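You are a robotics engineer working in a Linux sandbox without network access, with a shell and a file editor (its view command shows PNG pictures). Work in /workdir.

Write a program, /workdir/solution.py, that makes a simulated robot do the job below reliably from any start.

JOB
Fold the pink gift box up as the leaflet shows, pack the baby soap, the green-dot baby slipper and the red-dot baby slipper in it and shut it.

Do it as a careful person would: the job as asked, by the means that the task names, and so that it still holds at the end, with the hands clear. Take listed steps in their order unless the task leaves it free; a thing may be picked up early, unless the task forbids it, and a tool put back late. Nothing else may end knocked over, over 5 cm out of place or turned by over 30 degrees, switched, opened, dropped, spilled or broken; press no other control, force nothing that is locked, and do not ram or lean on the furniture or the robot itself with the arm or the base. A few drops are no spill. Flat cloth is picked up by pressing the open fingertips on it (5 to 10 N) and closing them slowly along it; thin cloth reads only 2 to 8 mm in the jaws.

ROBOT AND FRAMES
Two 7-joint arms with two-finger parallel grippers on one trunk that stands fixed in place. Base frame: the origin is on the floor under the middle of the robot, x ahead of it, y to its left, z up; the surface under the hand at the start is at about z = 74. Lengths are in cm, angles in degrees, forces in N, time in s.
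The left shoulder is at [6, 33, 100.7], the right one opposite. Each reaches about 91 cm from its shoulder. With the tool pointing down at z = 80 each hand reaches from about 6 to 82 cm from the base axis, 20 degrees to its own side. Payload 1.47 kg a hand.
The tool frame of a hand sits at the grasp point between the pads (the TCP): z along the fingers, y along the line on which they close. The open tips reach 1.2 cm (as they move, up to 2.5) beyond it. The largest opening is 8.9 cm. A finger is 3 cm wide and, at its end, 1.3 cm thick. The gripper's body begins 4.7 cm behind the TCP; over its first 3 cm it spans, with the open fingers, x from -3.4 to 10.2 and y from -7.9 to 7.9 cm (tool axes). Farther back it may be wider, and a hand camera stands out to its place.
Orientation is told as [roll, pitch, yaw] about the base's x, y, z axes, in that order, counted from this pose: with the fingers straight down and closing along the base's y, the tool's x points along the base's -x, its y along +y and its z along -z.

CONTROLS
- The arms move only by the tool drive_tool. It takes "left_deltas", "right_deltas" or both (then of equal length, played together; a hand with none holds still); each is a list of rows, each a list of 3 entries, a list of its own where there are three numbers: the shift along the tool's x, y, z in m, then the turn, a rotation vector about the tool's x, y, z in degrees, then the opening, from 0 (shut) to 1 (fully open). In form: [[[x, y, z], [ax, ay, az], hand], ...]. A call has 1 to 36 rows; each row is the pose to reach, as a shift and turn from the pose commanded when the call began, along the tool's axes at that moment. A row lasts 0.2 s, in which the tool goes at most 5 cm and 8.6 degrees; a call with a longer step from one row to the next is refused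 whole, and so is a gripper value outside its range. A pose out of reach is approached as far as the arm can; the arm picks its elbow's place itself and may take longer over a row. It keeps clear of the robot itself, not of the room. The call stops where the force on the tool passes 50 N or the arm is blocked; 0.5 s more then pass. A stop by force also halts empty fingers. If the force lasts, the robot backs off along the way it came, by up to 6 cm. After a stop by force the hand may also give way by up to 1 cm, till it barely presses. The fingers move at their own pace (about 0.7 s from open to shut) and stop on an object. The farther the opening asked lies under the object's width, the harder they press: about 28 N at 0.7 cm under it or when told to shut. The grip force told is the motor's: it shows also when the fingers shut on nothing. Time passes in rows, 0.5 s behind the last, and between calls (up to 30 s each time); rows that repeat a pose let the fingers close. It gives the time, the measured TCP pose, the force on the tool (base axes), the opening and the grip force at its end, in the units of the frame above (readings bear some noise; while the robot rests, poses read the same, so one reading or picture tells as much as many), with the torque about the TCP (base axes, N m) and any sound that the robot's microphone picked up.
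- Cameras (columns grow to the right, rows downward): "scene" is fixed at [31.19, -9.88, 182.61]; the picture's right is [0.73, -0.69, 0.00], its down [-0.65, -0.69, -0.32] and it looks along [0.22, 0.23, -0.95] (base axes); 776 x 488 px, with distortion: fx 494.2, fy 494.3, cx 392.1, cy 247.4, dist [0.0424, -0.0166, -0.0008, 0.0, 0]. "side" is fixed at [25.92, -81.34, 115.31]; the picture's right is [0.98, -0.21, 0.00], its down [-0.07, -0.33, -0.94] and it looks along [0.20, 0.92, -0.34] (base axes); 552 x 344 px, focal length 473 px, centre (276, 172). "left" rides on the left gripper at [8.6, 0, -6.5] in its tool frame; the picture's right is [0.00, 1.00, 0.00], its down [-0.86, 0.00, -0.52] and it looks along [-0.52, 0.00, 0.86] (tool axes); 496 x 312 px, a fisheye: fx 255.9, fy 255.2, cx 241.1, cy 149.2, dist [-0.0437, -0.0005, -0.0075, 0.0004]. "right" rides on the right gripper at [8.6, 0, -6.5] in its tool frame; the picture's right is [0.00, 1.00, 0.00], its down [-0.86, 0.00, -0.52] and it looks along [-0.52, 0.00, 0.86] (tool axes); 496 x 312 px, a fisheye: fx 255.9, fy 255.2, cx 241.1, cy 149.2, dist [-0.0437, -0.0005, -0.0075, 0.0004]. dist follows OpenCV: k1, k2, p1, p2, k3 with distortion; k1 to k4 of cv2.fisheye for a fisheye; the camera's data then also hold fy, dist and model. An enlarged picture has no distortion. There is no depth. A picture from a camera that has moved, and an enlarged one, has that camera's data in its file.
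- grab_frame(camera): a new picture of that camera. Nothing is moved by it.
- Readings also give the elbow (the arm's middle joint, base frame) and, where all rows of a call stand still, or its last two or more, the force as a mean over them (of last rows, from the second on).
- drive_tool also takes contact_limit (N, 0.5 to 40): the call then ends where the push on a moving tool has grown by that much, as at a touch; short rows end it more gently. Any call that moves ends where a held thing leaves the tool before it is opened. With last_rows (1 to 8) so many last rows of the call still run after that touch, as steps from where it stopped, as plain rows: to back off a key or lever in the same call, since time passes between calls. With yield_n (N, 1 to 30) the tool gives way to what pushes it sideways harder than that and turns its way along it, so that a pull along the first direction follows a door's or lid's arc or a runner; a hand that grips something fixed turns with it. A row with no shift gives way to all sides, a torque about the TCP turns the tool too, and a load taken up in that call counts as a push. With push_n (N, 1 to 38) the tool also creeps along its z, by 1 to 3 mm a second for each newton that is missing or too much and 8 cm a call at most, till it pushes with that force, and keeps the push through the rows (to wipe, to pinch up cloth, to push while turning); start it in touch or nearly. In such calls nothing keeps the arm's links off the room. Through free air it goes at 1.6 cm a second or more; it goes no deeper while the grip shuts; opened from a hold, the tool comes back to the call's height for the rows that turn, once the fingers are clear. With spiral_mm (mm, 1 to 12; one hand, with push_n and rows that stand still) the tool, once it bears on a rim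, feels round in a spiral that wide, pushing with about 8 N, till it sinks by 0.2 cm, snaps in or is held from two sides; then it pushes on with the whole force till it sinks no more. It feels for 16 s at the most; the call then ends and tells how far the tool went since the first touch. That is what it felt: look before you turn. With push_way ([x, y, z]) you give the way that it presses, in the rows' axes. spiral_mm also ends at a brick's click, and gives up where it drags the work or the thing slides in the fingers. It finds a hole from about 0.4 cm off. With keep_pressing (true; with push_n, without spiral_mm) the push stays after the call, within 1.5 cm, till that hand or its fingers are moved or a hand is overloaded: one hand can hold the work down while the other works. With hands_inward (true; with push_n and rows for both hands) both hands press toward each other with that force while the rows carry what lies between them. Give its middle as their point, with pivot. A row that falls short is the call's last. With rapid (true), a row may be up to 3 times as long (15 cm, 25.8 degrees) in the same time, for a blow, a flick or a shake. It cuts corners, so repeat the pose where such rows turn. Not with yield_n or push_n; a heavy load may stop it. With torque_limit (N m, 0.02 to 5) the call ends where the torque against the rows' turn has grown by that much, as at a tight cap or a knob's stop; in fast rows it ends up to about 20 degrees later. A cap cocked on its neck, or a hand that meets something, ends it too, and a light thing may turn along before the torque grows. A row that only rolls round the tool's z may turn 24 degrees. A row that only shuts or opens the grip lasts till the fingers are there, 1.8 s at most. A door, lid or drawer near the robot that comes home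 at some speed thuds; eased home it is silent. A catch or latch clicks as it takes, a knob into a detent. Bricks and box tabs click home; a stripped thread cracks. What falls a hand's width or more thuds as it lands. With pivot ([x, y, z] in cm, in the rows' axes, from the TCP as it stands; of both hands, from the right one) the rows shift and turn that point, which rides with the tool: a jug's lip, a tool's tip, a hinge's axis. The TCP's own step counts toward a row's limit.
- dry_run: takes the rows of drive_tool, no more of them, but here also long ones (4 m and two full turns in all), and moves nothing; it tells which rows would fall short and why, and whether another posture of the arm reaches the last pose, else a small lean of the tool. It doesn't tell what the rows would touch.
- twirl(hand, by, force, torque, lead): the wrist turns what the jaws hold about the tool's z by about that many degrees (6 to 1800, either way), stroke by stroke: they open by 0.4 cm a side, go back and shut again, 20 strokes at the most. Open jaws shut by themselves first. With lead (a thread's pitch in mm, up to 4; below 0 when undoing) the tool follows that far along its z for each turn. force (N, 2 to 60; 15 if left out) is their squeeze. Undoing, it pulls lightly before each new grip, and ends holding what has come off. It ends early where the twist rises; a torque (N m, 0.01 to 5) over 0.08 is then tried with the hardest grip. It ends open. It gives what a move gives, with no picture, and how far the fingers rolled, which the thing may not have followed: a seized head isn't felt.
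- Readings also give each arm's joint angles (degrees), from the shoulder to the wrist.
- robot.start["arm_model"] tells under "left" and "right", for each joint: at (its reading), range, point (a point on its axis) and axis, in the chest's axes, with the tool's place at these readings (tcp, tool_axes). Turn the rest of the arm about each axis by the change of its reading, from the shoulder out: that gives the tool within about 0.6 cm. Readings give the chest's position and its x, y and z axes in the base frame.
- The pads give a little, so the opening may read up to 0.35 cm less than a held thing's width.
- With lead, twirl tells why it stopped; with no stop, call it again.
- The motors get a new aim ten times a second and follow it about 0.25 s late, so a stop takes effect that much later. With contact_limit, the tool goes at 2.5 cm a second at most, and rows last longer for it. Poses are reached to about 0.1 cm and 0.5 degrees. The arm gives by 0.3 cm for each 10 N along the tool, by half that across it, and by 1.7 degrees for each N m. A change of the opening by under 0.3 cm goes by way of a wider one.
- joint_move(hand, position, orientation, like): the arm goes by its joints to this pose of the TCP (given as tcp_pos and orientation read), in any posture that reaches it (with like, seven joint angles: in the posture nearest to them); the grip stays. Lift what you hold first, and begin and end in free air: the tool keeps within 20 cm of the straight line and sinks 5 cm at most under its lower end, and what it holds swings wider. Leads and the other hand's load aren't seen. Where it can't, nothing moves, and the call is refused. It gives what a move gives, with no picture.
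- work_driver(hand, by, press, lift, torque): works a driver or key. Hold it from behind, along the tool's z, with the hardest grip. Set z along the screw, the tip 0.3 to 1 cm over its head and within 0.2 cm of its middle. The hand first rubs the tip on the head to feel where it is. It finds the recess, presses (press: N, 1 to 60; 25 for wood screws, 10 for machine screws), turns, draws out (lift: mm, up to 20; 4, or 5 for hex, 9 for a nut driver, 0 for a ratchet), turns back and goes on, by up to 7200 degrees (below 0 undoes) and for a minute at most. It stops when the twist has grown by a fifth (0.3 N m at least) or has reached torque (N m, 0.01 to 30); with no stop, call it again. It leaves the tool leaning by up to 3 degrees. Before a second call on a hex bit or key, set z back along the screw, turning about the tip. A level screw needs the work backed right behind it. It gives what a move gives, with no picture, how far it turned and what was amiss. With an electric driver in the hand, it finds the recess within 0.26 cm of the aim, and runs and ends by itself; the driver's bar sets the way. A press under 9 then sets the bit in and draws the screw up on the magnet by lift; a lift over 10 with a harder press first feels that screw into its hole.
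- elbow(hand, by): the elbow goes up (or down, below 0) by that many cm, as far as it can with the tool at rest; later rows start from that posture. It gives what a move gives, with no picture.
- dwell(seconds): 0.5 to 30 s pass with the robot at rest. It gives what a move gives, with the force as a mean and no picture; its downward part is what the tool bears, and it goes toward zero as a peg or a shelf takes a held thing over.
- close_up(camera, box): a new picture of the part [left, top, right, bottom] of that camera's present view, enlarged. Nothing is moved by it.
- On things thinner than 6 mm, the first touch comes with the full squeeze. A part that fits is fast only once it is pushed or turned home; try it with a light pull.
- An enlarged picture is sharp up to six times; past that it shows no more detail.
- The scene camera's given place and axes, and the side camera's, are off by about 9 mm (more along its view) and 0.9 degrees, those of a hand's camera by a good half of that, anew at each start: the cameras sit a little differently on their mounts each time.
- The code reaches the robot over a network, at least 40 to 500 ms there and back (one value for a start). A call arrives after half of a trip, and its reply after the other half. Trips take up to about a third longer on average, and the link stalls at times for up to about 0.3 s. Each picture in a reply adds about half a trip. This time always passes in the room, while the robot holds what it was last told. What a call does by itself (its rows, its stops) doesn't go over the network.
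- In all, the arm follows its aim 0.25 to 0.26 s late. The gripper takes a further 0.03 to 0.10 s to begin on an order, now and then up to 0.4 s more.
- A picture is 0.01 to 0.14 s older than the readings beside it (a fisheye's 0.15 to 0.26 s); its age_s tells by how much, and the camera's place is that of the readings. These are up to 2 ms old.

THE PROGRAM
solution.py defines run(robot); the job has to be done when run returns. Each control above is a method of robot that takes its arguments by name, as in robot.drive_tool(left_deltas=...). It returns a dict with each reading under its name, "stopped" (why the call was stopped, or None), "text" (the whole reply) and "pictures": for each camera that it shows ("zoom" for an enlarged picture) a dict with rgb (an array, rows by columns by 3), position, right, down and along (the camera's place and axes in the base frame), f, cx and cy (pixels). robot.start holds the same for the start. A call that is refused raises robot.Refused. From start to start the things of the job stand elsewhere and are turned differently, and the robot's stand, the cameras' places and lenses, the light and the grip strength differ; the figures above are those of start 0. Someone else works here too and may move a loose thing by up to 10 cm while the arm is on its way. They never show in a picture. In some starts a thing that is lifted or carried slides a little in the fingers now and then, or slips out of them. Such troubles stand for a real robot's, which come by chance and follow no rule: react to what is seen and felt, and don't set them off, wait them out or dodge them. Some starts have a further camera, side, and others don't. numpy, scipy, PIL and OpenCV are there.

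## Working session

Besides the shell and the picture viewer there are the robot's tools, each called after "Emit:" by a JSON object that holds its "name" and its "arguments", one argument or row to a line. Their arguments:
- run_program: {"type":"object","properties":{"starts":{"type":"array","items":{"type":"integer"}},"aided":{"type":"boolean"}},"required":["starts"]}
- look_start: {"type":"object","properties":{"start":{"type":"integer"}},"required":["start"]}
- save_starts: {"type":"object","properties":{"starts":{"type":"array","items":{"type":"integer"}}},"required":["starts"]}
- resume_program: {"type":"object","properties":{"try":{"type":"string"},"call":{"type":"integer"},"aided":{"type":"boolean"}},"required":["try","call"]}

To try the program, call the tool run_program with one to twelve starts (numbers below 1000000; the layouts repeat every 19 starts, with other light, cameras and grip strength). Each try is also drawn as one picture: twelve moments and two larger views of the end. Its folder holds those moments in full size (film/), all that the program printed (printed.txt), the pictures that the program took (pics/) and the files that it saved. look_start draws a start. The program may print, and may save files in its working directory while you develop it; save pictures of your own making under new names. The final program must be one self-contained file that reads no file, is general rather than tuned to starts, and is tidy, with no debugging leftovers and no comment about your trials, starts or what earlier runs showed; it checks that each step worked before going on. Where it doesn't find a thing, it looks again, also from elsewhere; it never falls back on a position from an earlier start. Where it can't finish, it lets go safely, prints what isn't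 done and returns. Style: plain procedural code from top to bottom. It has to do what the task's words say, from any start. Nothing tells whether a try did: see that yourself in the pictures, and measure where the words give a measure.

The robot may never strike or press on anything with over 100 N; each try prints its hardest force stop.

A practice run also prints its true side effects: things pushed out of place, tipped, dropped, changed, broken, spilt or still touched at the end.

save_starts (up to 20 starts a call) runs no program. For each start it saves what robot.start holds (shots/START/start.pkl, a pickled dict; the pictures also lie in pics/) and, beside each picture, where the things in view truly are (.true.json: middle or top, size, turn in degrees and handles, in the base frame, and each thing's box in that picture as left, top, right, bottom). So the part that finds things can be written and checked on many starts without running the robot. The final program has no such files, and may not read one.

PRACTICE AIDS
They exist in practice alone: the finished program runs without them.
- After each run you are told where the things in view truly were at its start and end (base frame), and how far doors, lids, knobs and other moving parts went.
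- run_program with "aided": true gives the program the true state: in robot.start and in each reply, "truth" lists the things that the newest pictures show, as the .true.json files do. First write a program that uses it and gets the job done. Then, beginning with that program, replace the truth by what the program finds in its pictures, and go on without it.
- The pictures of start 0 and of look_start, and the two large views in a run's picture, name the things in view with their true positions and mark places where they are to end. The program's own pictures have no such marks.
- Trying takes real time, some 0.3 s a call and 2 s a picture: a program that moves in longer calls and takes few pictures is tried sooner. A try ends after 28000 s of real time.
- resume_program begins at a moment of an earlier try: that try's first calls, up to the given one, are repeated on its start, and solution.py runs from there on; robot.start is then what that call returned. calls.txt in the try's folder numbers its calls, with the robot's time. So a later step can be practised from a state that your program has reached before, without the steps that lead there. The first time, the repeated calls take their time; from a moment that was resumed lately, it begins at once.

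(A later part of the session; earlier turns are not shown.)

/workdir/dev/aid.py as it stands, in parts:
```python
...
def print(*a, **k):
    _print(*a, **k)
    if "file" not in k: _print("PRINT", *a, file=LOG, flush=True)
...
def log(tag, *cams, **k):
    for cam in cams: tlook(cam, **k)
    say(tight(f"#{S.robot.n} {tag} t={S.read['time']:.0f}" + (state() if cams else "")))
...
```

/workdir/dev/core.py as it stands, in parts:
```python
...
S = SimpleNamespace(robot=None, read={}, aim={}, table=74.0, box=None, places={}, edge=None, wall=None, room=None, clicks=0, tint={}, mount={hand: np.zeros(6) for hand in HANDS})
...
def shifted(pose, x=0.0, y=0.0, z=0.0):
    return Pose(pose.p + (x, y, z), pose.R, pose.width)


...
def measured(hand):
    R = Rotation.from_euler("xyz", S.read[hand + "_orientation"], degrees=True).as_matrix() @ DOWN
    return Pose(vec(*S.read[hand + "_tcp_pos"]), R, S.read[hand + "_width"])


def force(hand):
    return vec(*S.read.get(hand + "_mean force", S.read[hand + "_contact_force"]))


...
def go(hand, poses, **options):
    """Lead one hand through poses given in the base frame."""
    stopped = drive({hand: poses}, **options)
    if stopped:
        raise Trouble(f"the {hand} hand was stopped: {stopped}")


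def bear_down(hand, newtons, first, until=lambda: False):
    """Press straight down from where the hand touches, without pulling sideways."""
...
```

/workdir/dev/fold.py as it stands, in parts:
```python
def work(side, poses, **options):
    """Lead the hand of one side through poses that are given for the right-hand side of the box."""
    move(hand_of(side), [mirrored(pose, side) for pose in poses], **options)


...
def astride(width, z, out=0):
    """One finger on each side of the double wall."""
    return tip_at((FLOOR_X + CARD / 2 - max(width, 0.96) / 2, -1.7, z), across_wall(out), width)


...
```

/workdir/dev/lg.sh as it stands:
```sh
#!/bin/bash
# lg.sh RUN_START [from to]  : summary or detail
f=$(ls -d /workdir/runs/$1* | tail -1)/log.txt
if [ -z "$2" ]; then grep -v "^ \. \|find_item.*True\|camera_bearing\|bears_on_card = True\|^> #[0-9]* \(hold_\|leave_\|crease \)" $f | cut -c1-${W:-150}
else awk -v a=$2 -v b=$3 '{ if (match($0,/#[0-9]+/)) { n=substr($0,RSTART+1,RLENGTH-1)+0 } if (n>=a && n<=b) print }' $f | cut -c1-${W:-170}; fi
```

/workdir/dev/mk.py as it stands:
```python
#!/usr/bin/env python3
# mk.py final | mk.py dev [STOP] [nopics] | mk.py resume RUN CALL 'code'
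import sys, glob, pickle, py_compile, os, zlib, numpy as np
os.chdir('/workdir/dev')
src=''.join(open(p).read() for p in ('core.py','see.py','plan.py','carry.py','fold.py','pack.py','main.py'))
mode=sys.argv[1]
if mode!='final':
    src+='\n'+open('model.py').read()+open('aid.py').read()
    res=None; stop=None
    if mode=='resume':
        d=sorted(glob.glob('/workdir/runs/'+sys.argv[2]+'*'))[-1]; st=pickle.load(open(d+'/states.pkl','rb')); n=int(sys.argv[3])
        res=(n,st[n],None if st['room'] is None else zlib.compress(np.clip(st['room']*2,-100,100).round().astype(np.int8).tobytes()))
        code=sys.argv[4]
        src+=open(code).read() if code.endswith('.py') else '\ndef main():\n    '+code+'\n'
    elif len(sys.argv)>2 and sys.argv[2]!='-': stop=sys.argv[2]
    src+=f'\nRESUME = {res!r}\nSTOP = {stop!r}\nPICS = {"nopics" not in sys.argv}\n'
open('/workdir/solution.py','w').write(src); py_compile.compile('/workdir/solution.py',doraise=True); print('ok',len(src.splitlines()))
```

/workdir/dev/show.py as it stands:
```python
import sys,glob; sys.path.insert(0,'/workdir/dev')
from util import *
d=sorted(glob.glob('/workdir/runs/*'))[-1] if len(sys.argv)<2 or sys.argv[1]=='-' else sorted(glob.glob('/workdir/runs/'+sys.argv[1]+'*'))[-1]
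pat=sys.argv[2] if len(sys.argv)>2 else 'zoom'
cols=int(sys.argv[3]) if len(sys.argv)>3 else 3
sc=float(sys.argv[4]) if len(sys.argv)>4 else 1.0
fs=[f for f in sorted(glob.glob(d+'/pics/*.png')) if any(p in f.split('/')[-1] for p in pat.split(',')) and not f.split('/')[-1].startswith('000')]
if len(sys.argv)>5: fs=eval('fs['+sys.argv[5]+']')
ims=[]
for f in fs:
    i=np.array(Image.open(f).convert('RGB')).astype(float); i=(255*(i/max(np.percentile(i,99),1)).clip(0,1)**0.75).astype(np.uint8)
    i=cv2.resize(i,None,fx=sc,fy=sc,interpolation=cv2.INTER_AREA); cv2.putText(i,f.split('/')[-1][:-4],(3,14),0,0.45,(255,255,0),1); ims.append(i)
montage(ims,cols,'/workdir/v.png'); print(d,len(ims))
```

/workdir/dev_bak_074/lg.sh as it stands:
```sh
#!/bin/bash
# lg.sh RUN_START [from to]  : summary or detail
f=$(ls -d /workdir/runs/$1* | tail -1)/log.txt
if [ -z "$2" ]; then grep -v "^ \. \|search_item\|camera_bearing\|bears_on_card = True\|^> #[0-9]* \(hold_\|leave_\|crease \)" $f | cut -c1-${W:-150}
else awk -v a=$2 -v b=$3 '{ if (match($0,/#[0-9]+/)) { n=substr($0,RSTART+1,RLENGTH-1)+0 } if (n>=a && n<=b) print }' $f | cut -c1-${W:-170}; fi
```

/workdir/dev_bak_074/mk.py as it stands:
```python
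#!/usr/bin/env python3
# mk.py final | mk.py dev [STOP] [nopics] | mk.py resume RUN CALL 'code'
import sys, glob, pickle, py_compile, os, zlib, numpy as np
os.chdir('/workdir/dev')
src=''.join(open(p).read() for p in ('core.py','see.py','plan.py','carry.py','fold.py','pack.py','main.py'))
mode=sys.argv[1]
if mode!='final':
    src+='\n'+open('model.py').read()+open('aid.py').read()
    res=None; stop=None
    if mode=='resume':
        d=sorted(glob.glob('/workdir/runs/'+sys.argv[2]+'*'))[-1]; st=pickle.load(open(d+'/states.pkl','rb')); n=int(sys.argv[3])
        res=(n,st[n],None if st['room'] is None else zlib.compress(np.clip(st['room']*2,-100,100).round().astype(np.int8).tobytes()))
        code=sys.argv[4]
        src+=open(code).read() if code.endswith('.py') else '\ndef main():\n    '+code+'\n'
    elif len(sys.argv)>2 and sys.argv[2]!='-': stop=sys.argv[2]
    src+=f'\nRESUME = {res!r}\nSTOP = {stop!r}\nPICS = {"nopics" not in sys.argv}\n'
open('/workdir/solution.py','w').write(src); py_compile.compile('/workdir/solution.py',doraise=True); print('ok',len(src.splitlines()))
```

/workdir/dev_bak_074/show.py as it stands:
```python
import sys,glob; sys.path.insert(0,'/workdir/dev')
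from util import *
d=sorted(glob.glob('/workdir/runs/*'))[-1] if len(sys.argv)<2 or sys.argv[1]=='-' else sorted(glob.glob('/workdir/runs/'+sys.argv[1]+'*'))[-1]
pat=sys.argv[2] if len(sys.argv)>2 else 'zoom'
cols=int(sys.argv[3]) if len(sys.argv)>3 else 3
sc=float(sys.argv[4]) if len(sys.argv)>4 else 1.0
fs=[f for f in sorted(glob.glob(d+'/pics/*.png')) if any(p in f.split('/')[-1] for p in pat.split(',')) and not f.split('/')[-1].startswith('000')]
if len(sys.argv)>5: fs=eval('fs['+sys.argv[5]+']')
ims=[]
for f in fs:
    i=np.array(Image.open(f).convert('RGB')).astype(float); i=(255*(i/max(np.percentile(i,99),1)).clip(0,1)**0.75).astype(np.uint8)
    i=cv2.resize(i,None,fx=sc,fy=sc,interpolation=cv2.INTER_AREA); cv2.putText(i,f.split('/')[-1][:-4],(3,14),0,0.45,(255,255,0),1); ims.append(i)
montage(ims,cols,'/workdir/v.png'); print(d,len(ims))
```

```bash
cd /workdir/dev; W=210 ./lg.sh 074_start128 150 215 | grep -v "^ #.*bears"; echo; W=210 ./lg.sh 074_start130 176 200
```

```text
 . #150 drive t=345 R[25.06 -2.12 0.83] F[0.4 -0.6 0.8] w0.0 j[34 6 -20 151 105 13 -84]
 . #151 drive t=347 L[-6. -6.11 3.89] F[0. 0.3 1.2] w0.28 j[11 8 23 142 26 24 100]
 . #152 drive t=349 R[23.89 -2.23 0.73] F[2.9 -0.7 3.7] w0.0 j[35 7 -18 150 107 12 -84]
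 . #153 drive t=351 L[-5.61 -6.17 3.29] F[-1.6 0.9 3.3] w0.31 j[17 10 19 140 11 26 116] R[23.38 -2.24 1.88] F[1.5 -0.5 -0.4] w0.0 j[35 4 -18 152 103 11 -79]
 . #154 drive t=357 R[11.12 -2.19 10.27] F[0.8 -0.6 -0.3] w0.0 j[ 3 -9 28 155 5 9 28]
 . #155 dwell t=360 L[-5.62 -6.22 3.28] F[-1. -0.1 2.4] w0.29 j[17 10 19 140 11 26 116] R[11.12 -2.23 10.25] F[1.1 0.3 0.1] w0.0 j[ 4 -9 28 155 5 9 28]
 . #156 drive t=364 R[23.05 -2.3 15.26] F[-0.3 -0.4 0.1] w0.0 j[13 -26 -3 160 29 23 -11]
 . #157 drive t=364 R[21.97 1.17 17.88] F[-0.6 0.3 -0.4] w0.0 j[12 -21 -1 152 27 26 -8]
 . #158 joint t=367 R[21.96 -1.96 16.99] F[-1.1 0.5 -0.5] w0.0 j[ 4 -12 3 136 19 55 56]
 . #159 drive t=367 R[21.97 -1.95 16.99] F[0.2 0. -0.1] w0.0 j[ 4 -12 3 136 19 55 56]
#160 raise_side t=367 box[-0.2 -0.1 0.2] 0/0 back=77 front=90 Lbear=81 Lfear=82 lid=4 Rbear=90 Rfear=86 Router=90
> #160 hold_front 1
 . #161 drive t=370 R[5.64 -6.15 3.35] F[0. 0.3 0.3] w5.03 j[12 10 23 140 11 25 115]
 . #162 drive t=373 R[5.54 -6.18 3.4 ] F[-0.2 -0.6 1.9] w0.29 j[12 9 23 141 11 26 115]
 . #163 drive t=374 R[5.54 -6.17 3.39] F[0.8 -1.7 5.2] w0.29 j[12 9 23 141 11 26 115]
> #163 leave_front -1
 . #164 drive t=376 L[-7.55 -6.3 15.26] F[-0.1 -0.6 0.1] w4.98 j[15 -8 18 135 14 47 113]
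 . #165 drive t=378 L[-22.75 -1.84 17.1 ] F[-0.3 0.3 0.1] w4.98 j[ 5 -11 5 136 13 55 92]
 . #166 joint t=380 L[-22.04 -2. 17.18] F[0.1 -0.6 -0.6] w4.98 j[ 8 -12 0 136 18 54 58]
 . #167 drive t=381 L[-22. -2.01 17. ] F[-0.1 -0.5 0.2] w0.0 j[ 8 -12 0 136 18 54 58]
> #167 raise_side -1
 . #168 joint t=383 L[-24.96 -2.21 11.91] F[0. 0.1 -0.6] w0.0 j[-2 -20 14 160 52 21 -30]
 . #169 drive t=385 L[-24.99 -2.2 1.03] F[0.2 0.1 -0.3] w0.0 j[ 8 6 8 150 106 9 -85]
 . #170 drive t=387 R[5.93 -6.17 3.97] F[-0.4 0.1 0.6] w0.29 j[ 6 7 27 143 26 24 99]
 . #171 drive t=388 L[-24.19 -2.11 0.7 ] F[-6. 0.3 1.6] w0.0 j[ 9 7 9 149 110 8 -87]
 . #172 drive t=390 L[-23.56 -2.07 1.88] F[-5.7 1.3 1. ] w0.0 j[ 9 5 10 150 104 8 -80] R[5.69 -6.04 3.38] F[7.2 -3. 7.8] w0.29 j[12 9 23 140 12 26 114]
 . #173 drive t=397 L[-11.12 -2.04 10.3 ] F[-2. 0. 0.] w0.0 j[-14 -10 47 153 14 10 24]
 . #174 dwell t=400 L[-11.11 -2.06 10.33] F[-1. 0.1 0.5] w0.0 j[-13 -10 47 153 14 10 24] R[5.52 -6.06 3.38] F[1.4 -0.1 4.4] w0.29 j[12 9 23 140 10 26 115]
 . #175 drive t=403 L[-22.94 -2.12 15.2 ] F[-0.1 -0.4 0.1] w0.0 j[ 0 -25 13 158 41 25 -18]
 . #176 drive t=404 L[-21.69 1.35 17.9 ] F[-0.3 0.3 1. ] w0.0 j[-2 -20 15 150 36 28 -13]
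 . #177 joint t=406 L[-21.95 -2.01 17. ] F[0.4 -0.1 -0.4] w0.0 j[ 9 -12 -1 136 18 54 58]
 . #178 drive t=407 L[-21.94 -2. 17. ] F[0.2 -0.2 -0. ] w0.0 j[ 9 -12 -1 136 18 54 58]
#179 raise_side t=407 box[-0.4 0.1 0.2] 0/0 back=76 front=90 Lbear=91 Lfear=90 Louter=90 Ltop=6 lid=4 Rbear=80 Rfear=86 Router=46
> #179 hold_lid -1
 . #180 drive t=411 L[-8.65 7.82 14.71] F[1.4 -0.1 0.1] w8.88 j[11 17 -1 118 65 57 56]
 . #181 drive t=414 L[-7.69 6.08 14.05] F[-1.1 1.9 0.5] w0.3 j[11 13 0 122 66 55 55]
 . #182 drive t=415 L[-7.68 6.14 14.02] F[-0.8 0.6 5.8] w0.26 j[11 14 0 122 66 55 56]
> #182 leave_front 1
 . #183 drive t=417 R[7.39 -6.25 15.27] F[0.8 0.1 0. ] w4.97 j[10 -9 21 136 16 47 111]
 . #184 drive t=419 R[22.73 -1.92 16.85] F[-0.8 0.1 0.6] w4.97 j[ 1 -12 8 136 14 55 90]
 . #185 joint t=420 R[22.04 -2.02 17.18] F[-1.1 -0.7 -0.2] w4.97 j[ 4 -12 3 136 19 55 56]
 . #186 drive t=422 R[21.99 -2.04 17. ] F[-0. -0.2 -0.1] w0.0 j[ 4 -12 3 136 19 55 56]
> #186 roll_side 1
 . #187 joint t=424 R[24.35 -2.16 14.93] F[-0.5 0.1 -0.1] w0.0 j[13 -25 -5 160 30 23 -14]
 . #188 drive t=425 R[22.3 -2.24 6.57] F[0.6 0.1 -0.1] w0.0 j[39 -8 -20 158 69 7 -45]
 . #189 drive t=428 R[14.85 -2.3 9.18] F[0.4 0.2 -0.2] w7.16 j[ 9 -8 18 158 9 5 21]
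 . #190 drive t=432 R[9.36 -1.56 3.63] F[-1.5 -0.1 1.8] w4.77 j[ 9 9 17 145 -61 8 85]
 . #191 drive t=434 R[8.16 -1.81 2.61] F[-1.5 -0.1 0.4] w5.47 j[13 12 18 142 -62 16 88]
 . #192 drive t=439 R[10.44 -1.75 1.73] F[-2.8 -0.1 -1. ] w0.94 j[12 11 15 144 -66 14 89]
 . #193 drive t=441 R[10.45 -1.64 1.55] F[1.2 -5.4 15.9] w0.96 j[12 12 15 143 -69 13 91]
 . #194 drive t=442 R[10.45 -1.63 1.52] F[3.2 -4. 24.4] w0.96 j[12 12 14 143 -71 13 93]
 . #195 drive t=443 R[10.45 -1.59 1.35] F[0.4 -1.6 28.1] w0.96 j[13 12 13 143 -74 13 97]
 . #196 drive t=445 R[10.44 -1.57 0.85] F[1. -1.1 28.5] w0.96 j[14 13 13 142 -76 13 99]
 . #197 drive t=446 R[10.44 -1.57 0.81] F[2.3 -3.3 38.1] w0.96 j[14 13 12 142 -77 12 100]
 . #198 drive t=448 R[10.43 -1.59 0.88] F[-1.9 1. -0.4] w0.96 j[14 13 12 142 -76 12 98]
 . #199 drive t=449 R[10.49 -1.78 1.63] F[-1. 0.1 -0. ] w3.48 j[12 12 14 144 -67 13 90]
 . #200 drive t=451 R[10.29 -1.86 8.67] F[0.1 -0.2 0.3] w0.0 j[10 -3 21 148 -33 18 61]
 . #201 drive t=452 R[10.26 -1.74 7.33] F[-0. -1.4 3.9] w0.0 j[ 9 0 21 147 -39 17 66]
 . #202 drive t=453 R[9.72 -1.62 7.13] F[-2.1 -7. 20.8] w0.0 j[ 9 1 21 147 -41 16 68]
 . #203 drive t=455 R[23.09 -1.21 10.08] F[0.5 0.2 -0.3] w0.0 j[11 -3 2 139 1 44 13]
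 . #204 drive t=456 R[24.17 -1.99 16.95] F[0.4 0.1 0.2] w0.0 j[10 -11 2 134 0 57 12]
 . #205 joint t=458 R[22.05 -2.05 16.98] F[-0.6 -0.9 0.4] w0.0 j[ 5 -12 2 137 19 55 56]
 . #206 drive t=459 R[22.06 -2.04 16.98] F[-0. -0.1 -0.1] w0.0 j[ 5 -12 2 137 19 55 56]
PRINT Stopped, as the tabs of an inner wall did not click into their slots. Not done: fold the box; pack the baby soap; pack the green-dot baby slipper; pack the red-dot baby slipper; shut the box.
 . #207 drive t=461 L[-7.41 5.99 13.99] F[-0. -0.2 0.2] w1.32 j[11 14 0 122 66 56 56]
 . #208 drive t=463 R[22.03 -2.04 16.93] F[-0. -0.2 0.1] w0.98 j[ 5 -12 2 137 19 55 56]

 . #176 drive t=460 R[5.57 -6.16 3.52] F[0.3 -3.4 9.2] w0.29 j[15 9 20 140 12 26 114]
> #176 leave_front -1
 . #177 drive t=462 L[-7.53 -6.29 15.26] F[-0.3 0.5 -0.4] w4.99 j[16 -8 17 135 15 47 113]
 . #178 drive t=464 L[-22.62 -1.88 17.04] F[0.1 0.1 0.5] w4.99 j[ 6 -11 4 136 13 55 92]
 . #179 joint t=466 L[-22.05 -2. 17.16] F[-0.3 -0.3 -0.5] w4.99 j[ 9 -12 0 136 18 54 58]
 . #180 drive t=468 L[-22. -2. 17.] F[0. -0.1 0.2] w0.02 j[ 9 -12 0 136 18 54 58]
> #180 raise_side -1
 . #181 joint t=470 L[-24.97 -2.16 11.92] F[0.9 0.9 -0.3] w0.02 j[-1 -20 13 160 50 21 -29]
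 . #182 drive t=472 L[-25.32 -2.31 0.76] F[0.2 -0.5 0.7] w0.02 j[ 8 6 7 150 107 10 -86]
 . #183 drive t=475 R[5.98 -6.03 3.99] F[-0. 0.3 4.1] w0.27 j[10 7 24 143 27 24 99]
 . #184 drive t=477 L[-24.16 -2.24 0.7 ] F[-5.4 -0.1 4.2] w0.02 j[10 7 8 149 109 8 -86]
 . #185 drive t=479 L[-23.35 -2.16 1.89] F[-1.3 -0.5 -0.4] w0.02 j[10 5 9 150 104 8 -79] R[5.64 -6. 3.46] F[4.2 -0.6 8.3] w0.34 j[15 9 20 140 12 26 114]
 . #186 drive t=486 L[-11.15 -2.12 10.24] F[-1.5 0.4 -0.1] w0.02 j[-12 -10 46 153 13 10 24]
 . #187 dwell t=490 L[-11.18 -2.11 10.22] F[-1.1 -0.1 0.6] w0.02 j[-12 -10 46 153 13 10 24] R[5.54 -6. 3.44] F[1.7 0. 6. ] w0.29 j[15 9 20 140 12 26 114]
 #187 bears_on_card left = True
 . #188 drive t=493 L[-23.11 -2.16 15.35] F[0.9 0.3 0.3] w0.02 j[-1 -25 14 158 42 26 -18]
 . #189 drive t=494 L[-21.76 1.11 17.75] F[-0.8 0.5 1. ] w0.02 j[-3 -21 16 151 37 28 -13]
 . #190 joint t=497 L[-21.98 -1.98 17.03] F[0.4 -0.1 0. ] w0.02 j[ 9 -12 -1 137 18 54 58]
 . #191 drive t=498 L[-21.98 -1.99 17.02] F[0.1 -0.1 0.1] w0.02 j[ 9 -12 -1 137 18 54 58]
#192 raise_side t=498 box[-0.3 0.1 0.1] 0/0 back=77 front=90 Lbear=90 Lfear=86 Louter=90 Rbear=80 Rfear=86 Router=47
> #192 hold_lid -1
 . #193 drive t=502 L[-8.61 7.79 14.77] F[0.9 0.3 0.1] w8.89 j[11 17 -1 118 65 57 56]
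 . #194 drive t=506 L[-7.71 6.03 14.08] F[-0.2 1.2 1.9] w0.27 j[11 13 0 122 66 56 55]
 . #195 drive t=507 L[-7.71 6.11 14.08] F[-0.2 -0.2 8. ] w0.32 j[11 14 0 122 66 56 55]
> #195 leave_front 1
 . #196 drive t=510 R[7.46 -6.39 15.29] F[-0.8 0.7 -0.4] w5.02 j[13 -9 18 136 15 48 112]
 . #197 drive t=512 R[22.75 -1.86 16.95] F[-0.2 -0.3 0.7] w5.02 j[ 4 -12 5 136 13 55 91]
 . #198 joint t=514 R[22.08 -2.01 17.19] F[-0. -0.2 0.2] w5.02 j[ 7 -12 0 137 18 55 56]
 . #199 drive t=515 R[22.04 -2. 17. ] F[-0.2 0. 0.2] w0.0 j[ 7 -12 0 137 18 55 57]
> #199 roll_side 1
 . #200 joint t=518 R[24.28 -2.13 14.9 ] F[0.1 0.9 -0.2] w0.0 j[13 -25 -5 160 30 23 -14]
```

```bash
cd /workdir/dev; cat > t27.py <<'EOF'
import glob,re,sys
for d in sorted(sum([glob.glob('/workdir/runs/'+p+'*') for p in sys.argv[1:]],[])):
    try: L=open(d+'/log.txt').read().splitlines()
    except Exception: continue
    for i,l in enumerate(L):
        if l.startswith('>') and 'roll_side' in l:
            s='';on=False;end=''
            for m in L[i+1:i+40]:
                if m.startswith('>') or 'PRINT' in m: break
                if m.startswith('#'): end=' '.join(x for x in m.split() if re.match('(R|L)(inner|top)|front|back',x) and (x[0]==('R' if l.split()[-1]=='1' else 'L') or x[0] in 'fb')); break
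                if 'heard' in m: s+=' *'+str(m.count('click')); continue
                g=re.search(r'[RL]\[(.*?)\] F\[(.*?)\] w([\d.]+)',m)
                if not g: continue
                p=[float(x) for x in g[1].split()];F=[float(x) for x in g[2].split()];w=float(g[3])
                if 0.45<w<1.5 and p[2]<3 and (not on or F[2]>8): s+=f" ({abs(p[0]):.2f},{p[2]:.2f}|{F[0]*(1 if p[0]>0 else -1):.0f},{F[1]:.0f},{F[2]:.0f}"+(f" w{w}" if not on else '')+')'; on=True
                elif on and F[2]>12: s+=f" T({abs(p[0]):.1f},{p[2]:.2f}|{F[2]:.0f})"
            print(d[-7:].replace('tart',''),l.split()[-1],s,end)
EOF
python3 t27.py 071 074; ls /workdir/runs/074_start128/pics | tail -8
```

```text
101 1  (10.45,1.80|-0,-0,-0 w0.92) (10.44,1.58|4,-6,16) (10.44,1.53|3,-1,22) (10.43,1.25|1,-0,23) (10.44,0.83|0,-0,25) *2 T(10.0,6.88|19) back=90 front=85 Rinner=95 Rtop=85
101 -1  (10.63,1.87|3,-0,4 w0.91) (10.63,1.43|4,-3,16) *2 T(9.9,6.70|18) T(9.9,6.68|20) back=89 front=86 Linner=92 Ltop=88
103 1  (10.46,1.71|0,-0,-2 w0.93) (10.42,1.58|5,-5,18) (10.43,1.56|2,-5,25) (10.43,1.53|3,-3,33) (10.43,1.49|-1,-1,34) (10.43,1.41|1,-2,35) (10.44,1.38|-0,0,35) (10.45,1.18|-0,-0,36) *2 T(10.0,6.94|15) T(10.1,6.95|18) T(10.1,6.95|19) back=85 front=84 Rinner=100 Rtop=79
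103 -1  (10.45,1.79|-3,0,0 w0.93) (10.45,1.77|5,-7,25) (10.43,1.67|1,-4,28) (10.44,1.59|2,-3,34) *2 T(10.1,6.89|15) T(10.1,6.88|18) T(10.1,6.87|18) T(10.1,6.84|22) back=85 front=84 Linner=91 Ltop=88
107 1  (10.44,1.91|2,1,3 w0.91) (10.42,1.72|7,-8,24) *2 T(10.1,6.94|15) T(10.1,6.91|18) T(10.1,6.92|18) T(10.1,6.88|22) back=86 front=84 Rinner=92 Rtop=87
107 -1  (10.47,1.78|-2,-1,0 w0.93) (10.47,1.75|3,-8,23) (10.46,1.64|2,-4,27) *2 T(10.1,6.89|16) T(10.1,6.93|14) T(10.1,6.85|21) back=85 front=85 Linner=90 Ltop=90
108 1  (10.60,1.99|5,-2,7 w0.9) (10.57,1.86|8,-9,27) *2 T(9.9,6.71|20) back=88 front=85 Rinner=92 Rtop=87
108 -1  (10.41,1.87|-3,-0,2 w0.92) (10.41,1.85|4,-7,26) (10.39,1.79|0,-2,29) (10.40,1.67|2,-5,36) *2 T(10.1,6.90|15) T(10.1,6.87|18) T(10.1,6.86|19) back=88 front=86 Linner=91 Ltop=90
110 1  (10.41,1.74|-2,0,-1 w0.93) (10.41,1.52|2,-5,16) (10.41,1.49|3,-4,24) (10.43,1.38|0,-3,27) (10.44,0.90|-1,0,27) (10.42,0.81|3,-2,38) *2 T(10.1,6.93|15) T(10.1,6.92|18) T(10.0,6.91|19) back=90 front=84 Rinner=97 Rtop=82
110 -1  (10.57,1.87|2,-1,-0 w0.92) (10.52,1.64|5,-4,15) (10.53,1.61|4,-4,25) *2 T(10.1,6.94|15) T(10.1,6.89|18) T(10.1,6.90|17) T(10.1,6.84|21) back=90 front=85 Linner=91 Ltop=89
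112 1  (10.45,1.74|-2,-0,1 w0.94) (10.45,1.68|4,-6,18) (10.46,1.45|2,-0,20) (10.44,1.27|2,-2,24) *2 T(10.1,6.90|17) T(10.1,6.91|20) back=89 front=85 Rinner=98 Rtop=82
112 -1  (10.53,1.83|2,-1,1 w0.92) (10.54,1.60|6,-7,21) *2 T(10.1,6.91|14) T(10.1,6.84|19) back=89 front=86 Linner=89 Ltop=91
s95 1  (10.39,1.76|-3,0,0 w0.97) (10.35,1.44|-1,-4,11) (10.34,1.39|3,-3,21) (10.34,1.16|3,-1,25) (10.32,1.15|4,-5,34) (10.33,1.10|-1,0,34) (10.33,1.02|0,-1,36) T(10.1,6.91|12) *2 T(10.1,6.91|19) back=89 front=84 Rinner=100 Rtop=80
s95 -1  (10.67,1.70|3,0,0 w0.99) (10.65,1.61|7,-8,23) (10.67,1.49|3,-0,24) (10.67,1.29|2,-2,31) (10.68,1.25|0,-0,34) (10.66,1.13|1,-2,37) *2 T(10.0,6.72|19) back=89 front=84 Linner=100 Ltop=80
s96 1  (10.72,1.66|3,-0,-1 w0.95) (10.71,1.63|9,-8,23) (10.70,1.60|1,-2,26) (10.72,1.47|1,-0,30) (10.72,1.05|-0,1,31) *2 T(10.1,6.72|18) T(10.1,6.71|20) back=88 front=84 Rinner=99 Rtop=80
s96 -1  (10.36,1.86|-4,0,0 w0.96) (10.36,1.74|2,-7,21) (10.32,1.60|2,-4,27) *2 T(10.1,6.92|12) T(10.1,6.91|20) back=88 front=84 Linner=99 Ltop=81
s98 1  (10.35,1.77|-2,-0,-1 w0.9) (10.37,1.68|2,-6,17) (10.36,1.64|2,-1,21) (10.38,1.21|1,-0,22) (10.35,0.82|1,-0,24) (10.34,0.80|4,-3,35) (10.34,0.78|2,-0,35) (10.33,0.77|0,0,36) T(9.9,6.94|13) *2 T(9.9,6.94|18) T(10.0,6.94|19) back=90 front=84 Rinner=99 Rtop=81
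s98 -1  (10.49,1.72|2,-0,-0 w0.92) (10.35,1.58|3,-5,18) (10.38,1.32|1,-2,21) (10.39,0.95|1,0,22) (10.37,0.79|2,-2,32) (10.36,0.78|2,-3,41) *2 T(10.1,6.95|15) T(10.1,6.95|19) back=90 front=84 Linner=99 Ltop=80
s99 1  (10.62,1.92|2,1,3 w0.93) (10.62,1.65|7,-6,22) *2 T(9.9,6.70|18) T(9.9,6.68|20) back=90 front=85 Rinner=91 Rtop=88
s99 -1  (10.39,1.82|-4,-0,0 w0.96) (10.38,1.66|2,-7,19) (10.39,1.50|0,-2,23) *2 T(10.1,6.94|13) T(10.1,6.91|20) back=89 front=86 Linner=96 Ltop=83
115 1  (10.46,1.83|0,-0,0 w0.94) (10.45,1.80|4,-9,25) (10.44,1.78|2,-3,28) (10.44,1.62|1,-2,34) *2 T(10.1,6.93|14) T(10.1,6.93|18) T(10.1,6.88|22) back=89 front=84 Rinner=93 Rtop=86
115 -1  (10.48,1.84|1,-1,0 w0.92) (10.43,1.78|5,-9,25) (10.45,1.68|2,-2,29) *2 T(10.1,6.85|20) back=89 front=85 Linner=92 Ltop=88
116 1  (10.53,2.00|2,0,3 w0.91) (10.53,1.67|7,-4,19) *2 T(10.1,6.94|12) T(10.1,6.87|18) T(10.1,6.85|20) back=90 front=85 Rinner=90 Rtop=89
116 -1  (10.51,1.82|-1,0,4 w0.94) (10.52,1.48|3,-6,19) *2 T(10.1,6.85|18) T(10.2,6.88|16) T(10.1,6.81|22) back=90 front=86 Linner=88 Ltop=92
119 1  (10.49,1.75|-0,-1,-1 w0.95) (10.42,1.58|4,-7,19) (10.44,1.51|1,-0,22) (10.40,1.30|1,-1,24) (10.40,1.26|3,-3,35) (10.41,1.18|0,-1,35) *2 T(10.0,6.94|15) T(10.0,6.94|16) T(10.0,6.93|20) back=89 front=84 Rinner=100 Rtop=80
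119 -1  (10.57,1.84|1,-0,4 w0.91) (10.56,1.54|3,-7,25) *2 T(10.1,6.79|14) T(10.0,6.70|20) back=89 front=85 Linner=94 Ltop=87
121 1  (10.62,1.82|1,-1,-1 w0.89) (10.55,1.74|7,-8,20) (10.54,1.68|3,0,22) (10.54,1.34|0,-0,24) (10.53,0.84|2,-2,26) *2 T(10.1,6.95|13) T(10.1,6.92|16) T(10.1,6.89|19) back=89 front=84 Rinner=94 Rtop=85
121 -1  (10.45,1.84|-1,-0,0 w0.98) (10.44,1.62|3,-8,21) *2 T(10.2,6.85|21) back=89 front=85 Linner=90 Ltop=89
124 1  (10.67,2.00|4,-1,6 w0.93) (10.51,1.86|7,-5,22) *2 T(9.9,6.76|17) T(9.9,6.75|18) T(9.9,6.73|19) back=90 front=85 Rinner=96 Rtop=84
124 -1  (10.48,1.90|-3,-1,1 w0.95) (10.44,1.70|-2,-10,30) *2 T(10.2,6.90|19) back=89 front=86 Linner=95 Ltop=84
126 1  (10.68,1.76|4,-1,4 w0.94) (10.67,1.74|9,-9,26) (10.68,1.71|3,-2,29) (10.68,1.61|1,-3,35) (10.68,1.61|-0,-1,35) *2 T(10.1,6.76|14) T(10.1,6.72|18) T(10.1,6.72|17) T(10.1,6.71|20) back=88 front=84 Rinner=95 Rtop=84
126 -1  (10.40,1.84|-4,-0,0 w0.96) (10.37,1.66|2,-7,22) (10.39,1.56|0,-3,26) *2 T(10.2,6.92|20) back=88 front=85 Linner=97 Ltop=82
128 1  (10.44,1.73|-3,-0,-1 w0.94) (10.45,1.55|1,-5,16) (10.45,1.52|3,-4,24) (10.45,1.35|0,-2,28) (10.44,0.85|1,-1,28) (10.44,0.81|2,-3,38) T(9.7,7.13|21) 
130 1  (10.36,1.74|-4,0,-0 w0.97) (10.37,1.63|2,-9,22) (10.36,1.58|-1,2,23) *2 T(10.1,6.92|16) T(10.1,6.89|19) back=90 front=85 Rinner=93 Rtop=87
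130 -1  (10.53,1.91|1,-0,6 w0.96) (10.52,1.69|6,-8,25) *2 T(10.2,6.86|20) back=89 front=86 Linner=91 Ltop=88
160_zoom.json
160_zoom.png
182_zoom.json
182_zoom.png
195_zoom.json
195_zoom.png
216_zoom.json
216_zoom.png
```

```bash
cd /workdir/dev; cat > x1.py <<'EOF'

def main():
    side=1; hand='right'
    log('squeezed','side',P=(9,0,4),half=8)
    c0=S.clicks
    target=shifted(S.aim[hand],z=-1.0)
    for i in range(5):
        go(hand,[target],step=0.3,rest=2); push=force(hand)
        log('push','side',P=(9,0,4),half=8)
        target = shifted(target, push[0] / 18, push[1] / 18, np.clip((push[2] - 38) / 20, -0.5, 0.5))
        if S.clicks>c0: return
    log('top','scene',P=(9,0,4),half=8)
    for k in range(3):
        go(hand, [measured(hand)._replace(width=0)], step=0.6)
        work(side,[astride(0,0.9)._replace(width=1.6)],rest=2); log('opened','side',P=(9,0,4),half=8)
        work(side,[astride(0,2.2)._replace(width=1.6),astride(0,2.2)],rest=3); log('regrip','side',P=(9,0,4),half=8)
        bear_down(hand,38,1.0,lambda:S.clicks>c0); log('pushed','side',P=(9,0,4),half=8)
        if S.clicks>c0: return
EOF
python3 mk.py resume 074_start128 192 x1.py
```

```text
ok 1403
```

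Emit:
{"name": "resume_program", "arguments": {
  "try": "074_start128",
  "call": 192,
  "aided": true
}}

```text
start 128: the program ran to its end; ended at 445 s after 6 calls; force stops 0; side effects: gift lid is still touched; gift left dust is still touched; gift right side is still touched; gift right inner is still touched; picture: runs/075_start128/film.png
truly, at the start (base frame, cm): pink gift box middle [39.4, -2.3, 74.1], turned -71.0 degrees; baby soap middle [56.5, 31.5, 75.2], turned 170.0 degrees; pink gift box inside top [39.8, -2.1, 74.3], turned -71.0 degrees; green-dot baby slipper middle [44.3, 35.3, 75.6], turned 72.0 degrees; red-dot baby slipper middle [39.9, -29.5, 75.6], turned -112.0 degrees; pink gift box right outer wall middle [44.0, -15.4, 74.1], turned to 0.0 degrees (shut 90.0, open 0.0); pink gift box right wall top middle [45.1, -18.6, 74.1], turned to 0.0 degrees (shut 90.0, open 0.0); pink gift box right inner wall middle [46.3, -21.7, 74.1], turned to 0.0 degrees (shut 90.0, open 0.0); pink gift box right back ear middle [52.4, -11.7, 74.1], turned to 0.0 degrees (shut 90.0, open 0.0); pink gift box right front ear middle [35.2, -17.8, 74.1], turned to -0.0 degrees (shut 90.0, open 0.0); pink gift box back wall middle [48.1, 0.8, 74.1], turned to -0.0 degrees (shut 90.0, open 0.0); pink gift box front wall middle [30.8, -5.3, 74.1], turned to 0.0 degrees (shut 90.0, open 0.0); pink gift box right lid wing middle [60.7, -7.5, 74.1], turned to 0.0 degrees (shut 90.0, open 0.0); pink gift box left back ear middle [43.6, 13.2, 74.1], turned to 0.0 degrees (shut 90.0, open 0.0); pink gift box left inner wall middle [32.6, 17.2, 74.1], turned to 0.0 degrees (shut 90.0, open 0.0); pink gift box left wall top middle [33.7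, 14.0, 74.1], turned to 0.0 degrees (shut 90.0, open 0.0)
truly, at the end (base frame, cm): pink gift box middle [46.7, -0.4, 74.1], turned -90.0 degrees; baby soap middle [56.5, 31.5, 75.2], turned 170.0 degrees; pink gift box inside top [47.1, -0.4, 74.3], turned -90.0 degrees; green-dot baby slipper middle [44.3, 35.3, 75.6], turned 72.0 degrees; red-dot baby slipper middle [61.2, -31.2, 75.6], turned -89.0 degrees; pink gift box right front ear middle [43.0, -10.9, 77.3], turned to 89.5 degrees (shut 90.0, open 0.0); pink gift box right inner wall middle [46.7, -10.6, 77.4], turned to 100.2 degrees (shut 90.0, open 0.0); pink gift box right outer wall middle [46.7, -11.2, 77.2], turned to 89.7 degrees (shut 90.0, open 0.0); pink gift box right wall top middle [46.7, -10.9, 80.3], turned to 80.2 degrees (shut 90.0, open 0.0); pink gift box left lid wing middle [53.0, 11.6, 86.4], turned to -0.8 degrees (shut 90.0, open 0.0); pink gift box right back ear middle [50.3, -10.9, 77.2], turned to 89.6 degrees (shut 90.0, open 0.0); pink gift box lid middle [53.0, -0.3, 86.2], turned to 2.9 degrees (shut 90.0, open 0.0); pink gift box tuck flap middle [53.0, -0.3, 94.9], turned to -0.0 degrees (shut 90.0, open 0.0); pink gift box front wall middle [40.2, -0.4, 77.2], turned to 84.1 degrees (shut 90.0, open 0.0); pink gift box right lid wing middle [53.1, -12.3, 86.4], turned to 1.0 degrees (shut 90.0, open 0.0); pink gift box left back ear middle [50.2, 10.4, 77.2], turned to 84.2 degrees (shut 90.0, open 0.0)
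truly, parts that move: pink gift box right outer wall turns from 90 (shut) to 0 (open) degrees: 0 at the start, 0 to 90.3 on the way, 89.7 at the end; pink gift box right wall top turns from 90 (shut) to 0 (open) degrees: 0 at the start, -0.1 to 80.2 on the way, 80.2 at the end; pink gift box right inner wall turns from 90 (shut) to 0 (open) degrees: 0 at the start, 0 to 109.6 on the way, 100.2 at the end; pink gift box right back ear turns from 90 (shut) to 0 (open) degrees: 0 at the start, -26.5 to 137.4 on the way, 89.6 at the end; pink gift box right front ear turns from 90 (shut) to 0 (open) degrees: -0 at the start, -18.5 to 142 on the way, 89.5 at the end; pink gift box back wall turns from 90 (shut) to 0 (open) degrees: -0 at the start, -0 to 147.2 on the way, 88.2 at the end; pink gift box front wall turns from 90 (shut) to 0 (open) degrees: 0 at the start, -3.8 to 144.6 on the way, 84.1 at the end; pink gift box right lid wing turns from 90 (shut) to 0 (open) degrees: 0 at the start, 0 to 2.3 on the way, 1 at the end
```

```bash
cd /workdir/dev; cat /workdir/runs/075_start128/log.txt | cut -c1-220; python3 show.py 075_start128 zoom 3 0.8
```

```text
#194 squeezed t=441 box[-0.1 -0.3 0.2] 0/0 back=88 front=84 Lbear=84 Lfear=82 Louter=46 Ltop=6 lid=3 Rbear=90 Rfear=90 Rinner=110 Router=90 Rtop=70
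 . #195 drive t=443 R[10.38 -1.68 1.71] F[1.3 -7.8 21. ] w0.93 j[13 11 13 144 -67 13 90]
#196 push t=443 box[-0.1 -0.3 0.1] 0/0 back=88 front=84 Lbear=84 Lfear=82 Louter=46 Ltop=6 lid=3 Rbear=90 Rfear=90 Rinner=109 Router=90 Rtop=72
 . #197 drive t=445 R[10.41 -1.66 1.58] F[1.6 -2.3 26.4] w0.96 j[14 12 12 143 -72 13 94]
  !! #197 heard click, click
#198 push t=445 box[-0.1 -0.3 0.1] 0/0 back=88 front=84 Lbear=84 Lfear=82 Louter=46 Ltop=6 lid=3 Rbear=90 Rfear=90 Rinner=100 Router=90 Rtop=80
/workdir/runs/075_start128 3
```

View /workdir/v.png

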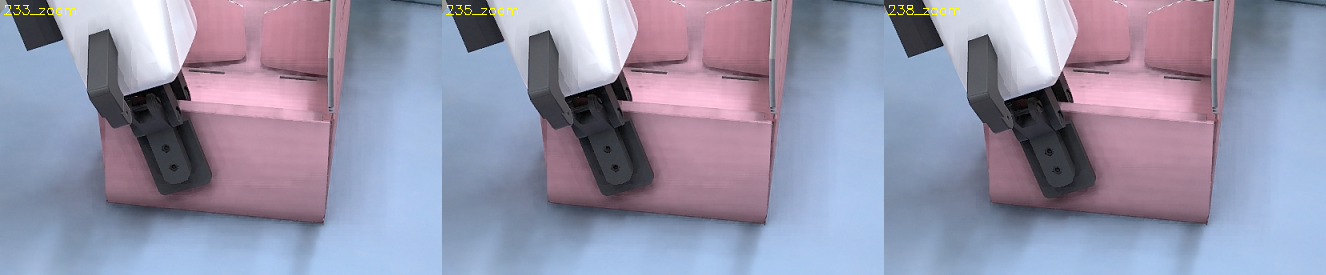

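```bash
cd /workdir/dev; cat > x1.py <<'EOF'

def main():
    side=1; hand='right'; c0=S.clicks
    L=lambda t:log(t,'side',P=(9,0,4),half=8)
    for w in (1.4,2.0,2.6):
        work(side,[astride(w,1.85)],rest=2); L(f'open {w}')
    work(side,[astride(2.6,2.3)],rest=2); L('up')
    for w,z in ((2.0,2.05),(1.5,1.8),(1.15,1.55),(0.8,1.3),(0,1.1)):
        work(side,[astride(w,z)],rest=1); L(f'close {w}')
        if S.clicks>c0: break
    bear_down(hand,38,0.5,lambda:S.clicks>c0); L('pushed')
EOF
python3 mk.py resume 074_start128 192 x1.py
```

```text
ok 1396
```

Emit:
{"name": "resume_program", "arguments": {
  "try": "074_start128",
  "call": 192,
  "aided": true
}}

```text
start 128: the program ran to its end; ended at 457 s after 24 calls; force stops 0; side effects: gift lid is still touched; gift left dust is still touched; gift right side is still touched; gift right inner is still touched; picture: runs/076_start128/film.png
truly, at the start (base frame, cm): pink gift box middle [39.4, -2.3, 74.1], turned -71.0 degrees; baby soap middle [56.5, 31.5, 75.2], turned 170.0 degrees; pink gift box inside top [39.8, -2.1, 74.3], turned -71.0 degrees; green-dot baby slipper middle [44.3, 35.3, 75.6], turned 72.0 degrees; red-dot baby slipper middle [39.9, -29.5, 75.6], turned -112.0 degrees; pink gift box right outer wall middle [44.0, -15.4, 74.1], turned to 0.0 degrees (shut 90.0, open 0.0); pink gift box right wall top middle [45.1, -18.6, 74.1], turned to 0.0 degrees (shut 90.0, open 0.0); pink gift box right inner wall middle [46.3, -21.7, 74.1], turned to 0.0 degrees (shut 90.0, open 0.0); pink gift box right back ear middle [52.4, -11.7, 74.1], turned to 0.0 degrees (shut 90.0, open 0.0); pink gift box right front ear middle [35.2, -17.8, 74.1], turned to -0.0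 degrees (shut 90.0, open 0.0); pink gift box back wall middle [48.1, 0.8, 74.1], turned to -0.0 degrees (shut 90.0, open 0.0); pink gift box front wall middle [30.8, -5.3, 74.1], turned to 0.0 degrees (shut 90.0, open 0.0); pink gift box right lid wing middle [60.7, -7.5, 74.1], turned to 0.0 degrees (shut 90.0, open 0.0); pink gift box left back ear middle [43.6, 13.2, 74.1], turned to 0.0 degrees (shut 90.0, open 0.0); pink gift box left inner wall middle [32.6, 17.2, 74.1], turned to 0.0 degrees (shut 90.0, open 0.0); pink gift box left wall top middle [33.7, 14.0, 74.1], turned to 0.0 degrees (shut 90.0, open 0.0)
truly, at the end (base frame, cm): pink gift box middle [46.6, -0.3, 74.1], turned -90.0 degrees; baby soap middle [56.5, 31.5, 75.2], turned 170.0 degrees; pink gift box inside top [47.0, -0.3, 74.3], turned -90.0 degrees; green-dot baby slipper middle [44.3, 35.3, 75.6], turned 72.0 degrees; red-dot baby slipper middle [61.2, -31.2, 75.6], turned -89.0 degrees; pink gift box right front ear middle [42.9, -10.8, 77.3], turned to 89.5 degrees (shut 90.0, open 0.0); pink gift box right inner wall middle [46.6, -10.5, 77.4], turned to 99.5 degrees (shut 90.0, open 0.0); pink gift box right outer wall middle [46.6, -11.1, 77.2], turned to 89.7 degrees (shut 90.0, open 0.0); pink gift box right wall top middle [46.6, -10.8, 80.3], turned to 80.9 degrees (shut 90.0, open 0.0); pink gift box left lid wing middle [53.0, 11.7, 86.3], turned to -0.4 degrees (shut 90.0, open 0.0); pink gift box right back ear middle [50.1, -10.8, 77.2], turned to 89.5 degrees (shut 90.0, open 0.0); pink gift box lid middle [53.0, -0.3, 86.2], turned to 3.0 degrees (shut 90.0, open 0.0); pink gift box tuck flap middle [52.9, -0.3, 94.9], turned to -0.0 degrees (shut 90.0, open 0.0);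 pink gift box front wall middle [40.1, -0.3, 77.2], turned to 84.1 degrees (shut 90.0, open 0.0); pink gift box right lid wing middle [52.9, -12.3, 86.4], turned to 0.9 degrees (shut 90.0, open 0.0); pink gift box left back ear middle [50.1, 10.5, 77.2], turned to 84.0 degrees (shut 90.0, open 0.0)
truly, parts that move: pink gift box right outer wall turns from 90 (shut) to 0 (open) degrees: 0 at the start, 0 to 89.9 on the way, 89.7 at the end; pink gift box right wall top turns from 90 (shut) to 0 (open) degrees: 0 at the start, 0 to 80.9 on the way, 80.9 at the end; pink gift box right inner wall turns from 90 (shut) to 0 (open) degrees: 0 at the start, 0 to 109.6 on the way, 99.5 at the end; pink gift box right back ear turns from 90 (shut) to 0 (open) degrees: 0 at the start, 0 to 89.6 on the way, 89.5 at the end; pink gift box right front ear turns from 90 (shut) to 0 (open) degrees: -0 at the start, -0 to 89.6 on the way, 89.5 at the end; pink gift box back wall turns from 90 (shut) to 0 (open) degrees: -0 at the start, -0 to -0 on the way, -0 at the end; pink gift box front wall turns from 90 (shut) to 0 (open) degrees: 0 at the start, 0 to 84.1 on the way, 84.1 at the end; pink gift box right lid wing turns from 90 (shut) to 0 (open) degrees: 0 at the start, 0 to 1 on the way, 0.9 at the end
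```

```bash
cd /workdir/dev; cat > rl.sh <<'EOF'
#!/bin/bash
d=$(ls -d /workdir/runs/* | tail -1); sed -E 's/ L(bear|fear|outer|top)=[0-9-]+//g; s/ j\[[^]]*\]//g; s/ R(bear|fear)=[0-9]+//g' $d/log.txt | cut -c1-${W:-200}
EOF
chmod +x rl.sh; ./rl.sh
```

```text
 . #193 drive t=442 R[10.29 -1.72 1.86] F[0.1 -0.2 0. ] w1.31
#195 open 1.4 t=442 box[-0.2 -0.4 0.2] 0/0 back=88 front=84 lid=3 Rinner=108 Router=90 Rtop=71
 . #196 drive t=443 R[10.08 -1.71 1.87] F[0.1 0.1 0.3] w2.05
#197 open 2.0 t=443 box[-0.2 -0.4 0.2] 0/0 back=88 front=84 lid=3 Rinner=108 Router=90 Rtop=71
 . #198 drive t=445 R[9.72 -1.65 1.86] F[-0. 0.3 -0.3] w2.63
#199 open 2.6 t=445 box[-0.2 -0.4 0.2] 0/0 back=88 front=84 lid=3 Rinner=108 Router=90 Rtop=71
 . #200 drive t=446 R[9.76 -1.67 2.33] F[0. 0.4 0.2] w2.63
#201 up t=446 box[-0.2 -0.4 0.2] 0/0 back=88 front=84 lid=3 Rinner=108 Router=90 Rtop=71
 . #202 drive t=447 R[9.99 -1.65 2.14] F[-0.2 -0.1 0.8] w2.04
#203 close 2.0 t=447 box[-0.2 -0.4 0.2] 0/0 back=88 front=84 lid=3 Rinner=108 Router=90 Rtop=71
 . #204 drive t=448 R[10.26 -1.65 1.8 ] F[-0.7 -0.4 0.1] w1.56
#205 close 1.5 t=448 box[-0.2 -0.4 0.2] 0/0 back=88 front=84 lid=3 Rinner=108 Router=90 Rtop=71
 . #206 drive t=449 R[10.34 -1.62 1.63] F[-3. 1.1 1.6] w1.14
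#207 close 1.15 t=449 box[-0.2 -0.4 0.1] 0/0 back=88 front=84 lid=3 Rinner=109 Router=90 Rtop=69
 . #208 drive t=450 R[10.31 -1.65 1.56] F[-3.3 -1.6 4.3] w0.97
#209 close 0.8 t=450 box[-0.2 -0.4 0.1] 0/0 back=88 front=84 lid=3 Rinner=108 Router=90 Rtop=72
 . #210 drive t=452 R[10.31 -1.63 1.54] F[-0.4 -2. 12.8] w0.92
#211 close 0 t=452 box[-0.2 -0.4 0.1] 0/0 back=88 front=84 lid=3 Rinner=108 Router=90 Rtop=73
 . #212 drive t=453 R[10.31 -1.62 1.52] F[-0.1 -5.8 21. ] w0.92
 . #213 drive t=454 R[10.34 -1.6 1.46] F[3. -6.9 33.4] w0.92
 . #214 drive t=456 R[10.34 -1.59 1.43] F[-1.4 1.5 30.6] w0.92
 . #215 drive t=457 R[10.33 -1.57 1.37] F[3.8 -3.4 38.5] w0.95
  !! #215 heard click, click
#216 pushed t=457 box[-0.2 -0.4 0.1] 0/0 back=88 front=84 lid=3 Rinner=100 Router=90 Rtop=81
```

```bash
cd /workdir/dev; cat > x1.py <<'EOF'
PROFILE=(1.55,1.75,1.9,2.5)
def main():
    side=1; hand='right'; c0=S.clicks
    L=lambda t:log(t,'side',P=(9,0,4),half=8)
    work(side, [astride(width, np.interp(width, (1, 2.4, 3.6, 5.2), PROFILE)) for width in np.arange(5.2, 0, -0.4)] + [astride(0, PROFILE[0])], rest=4)
    L('squeezed')
    bear_down(hand,38,1.0,lambda:S.clicks>c0); L('pushed')
EOF
python3 mk.py resume 074_start128 191 x1.py
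```

```text
ok 1392
```

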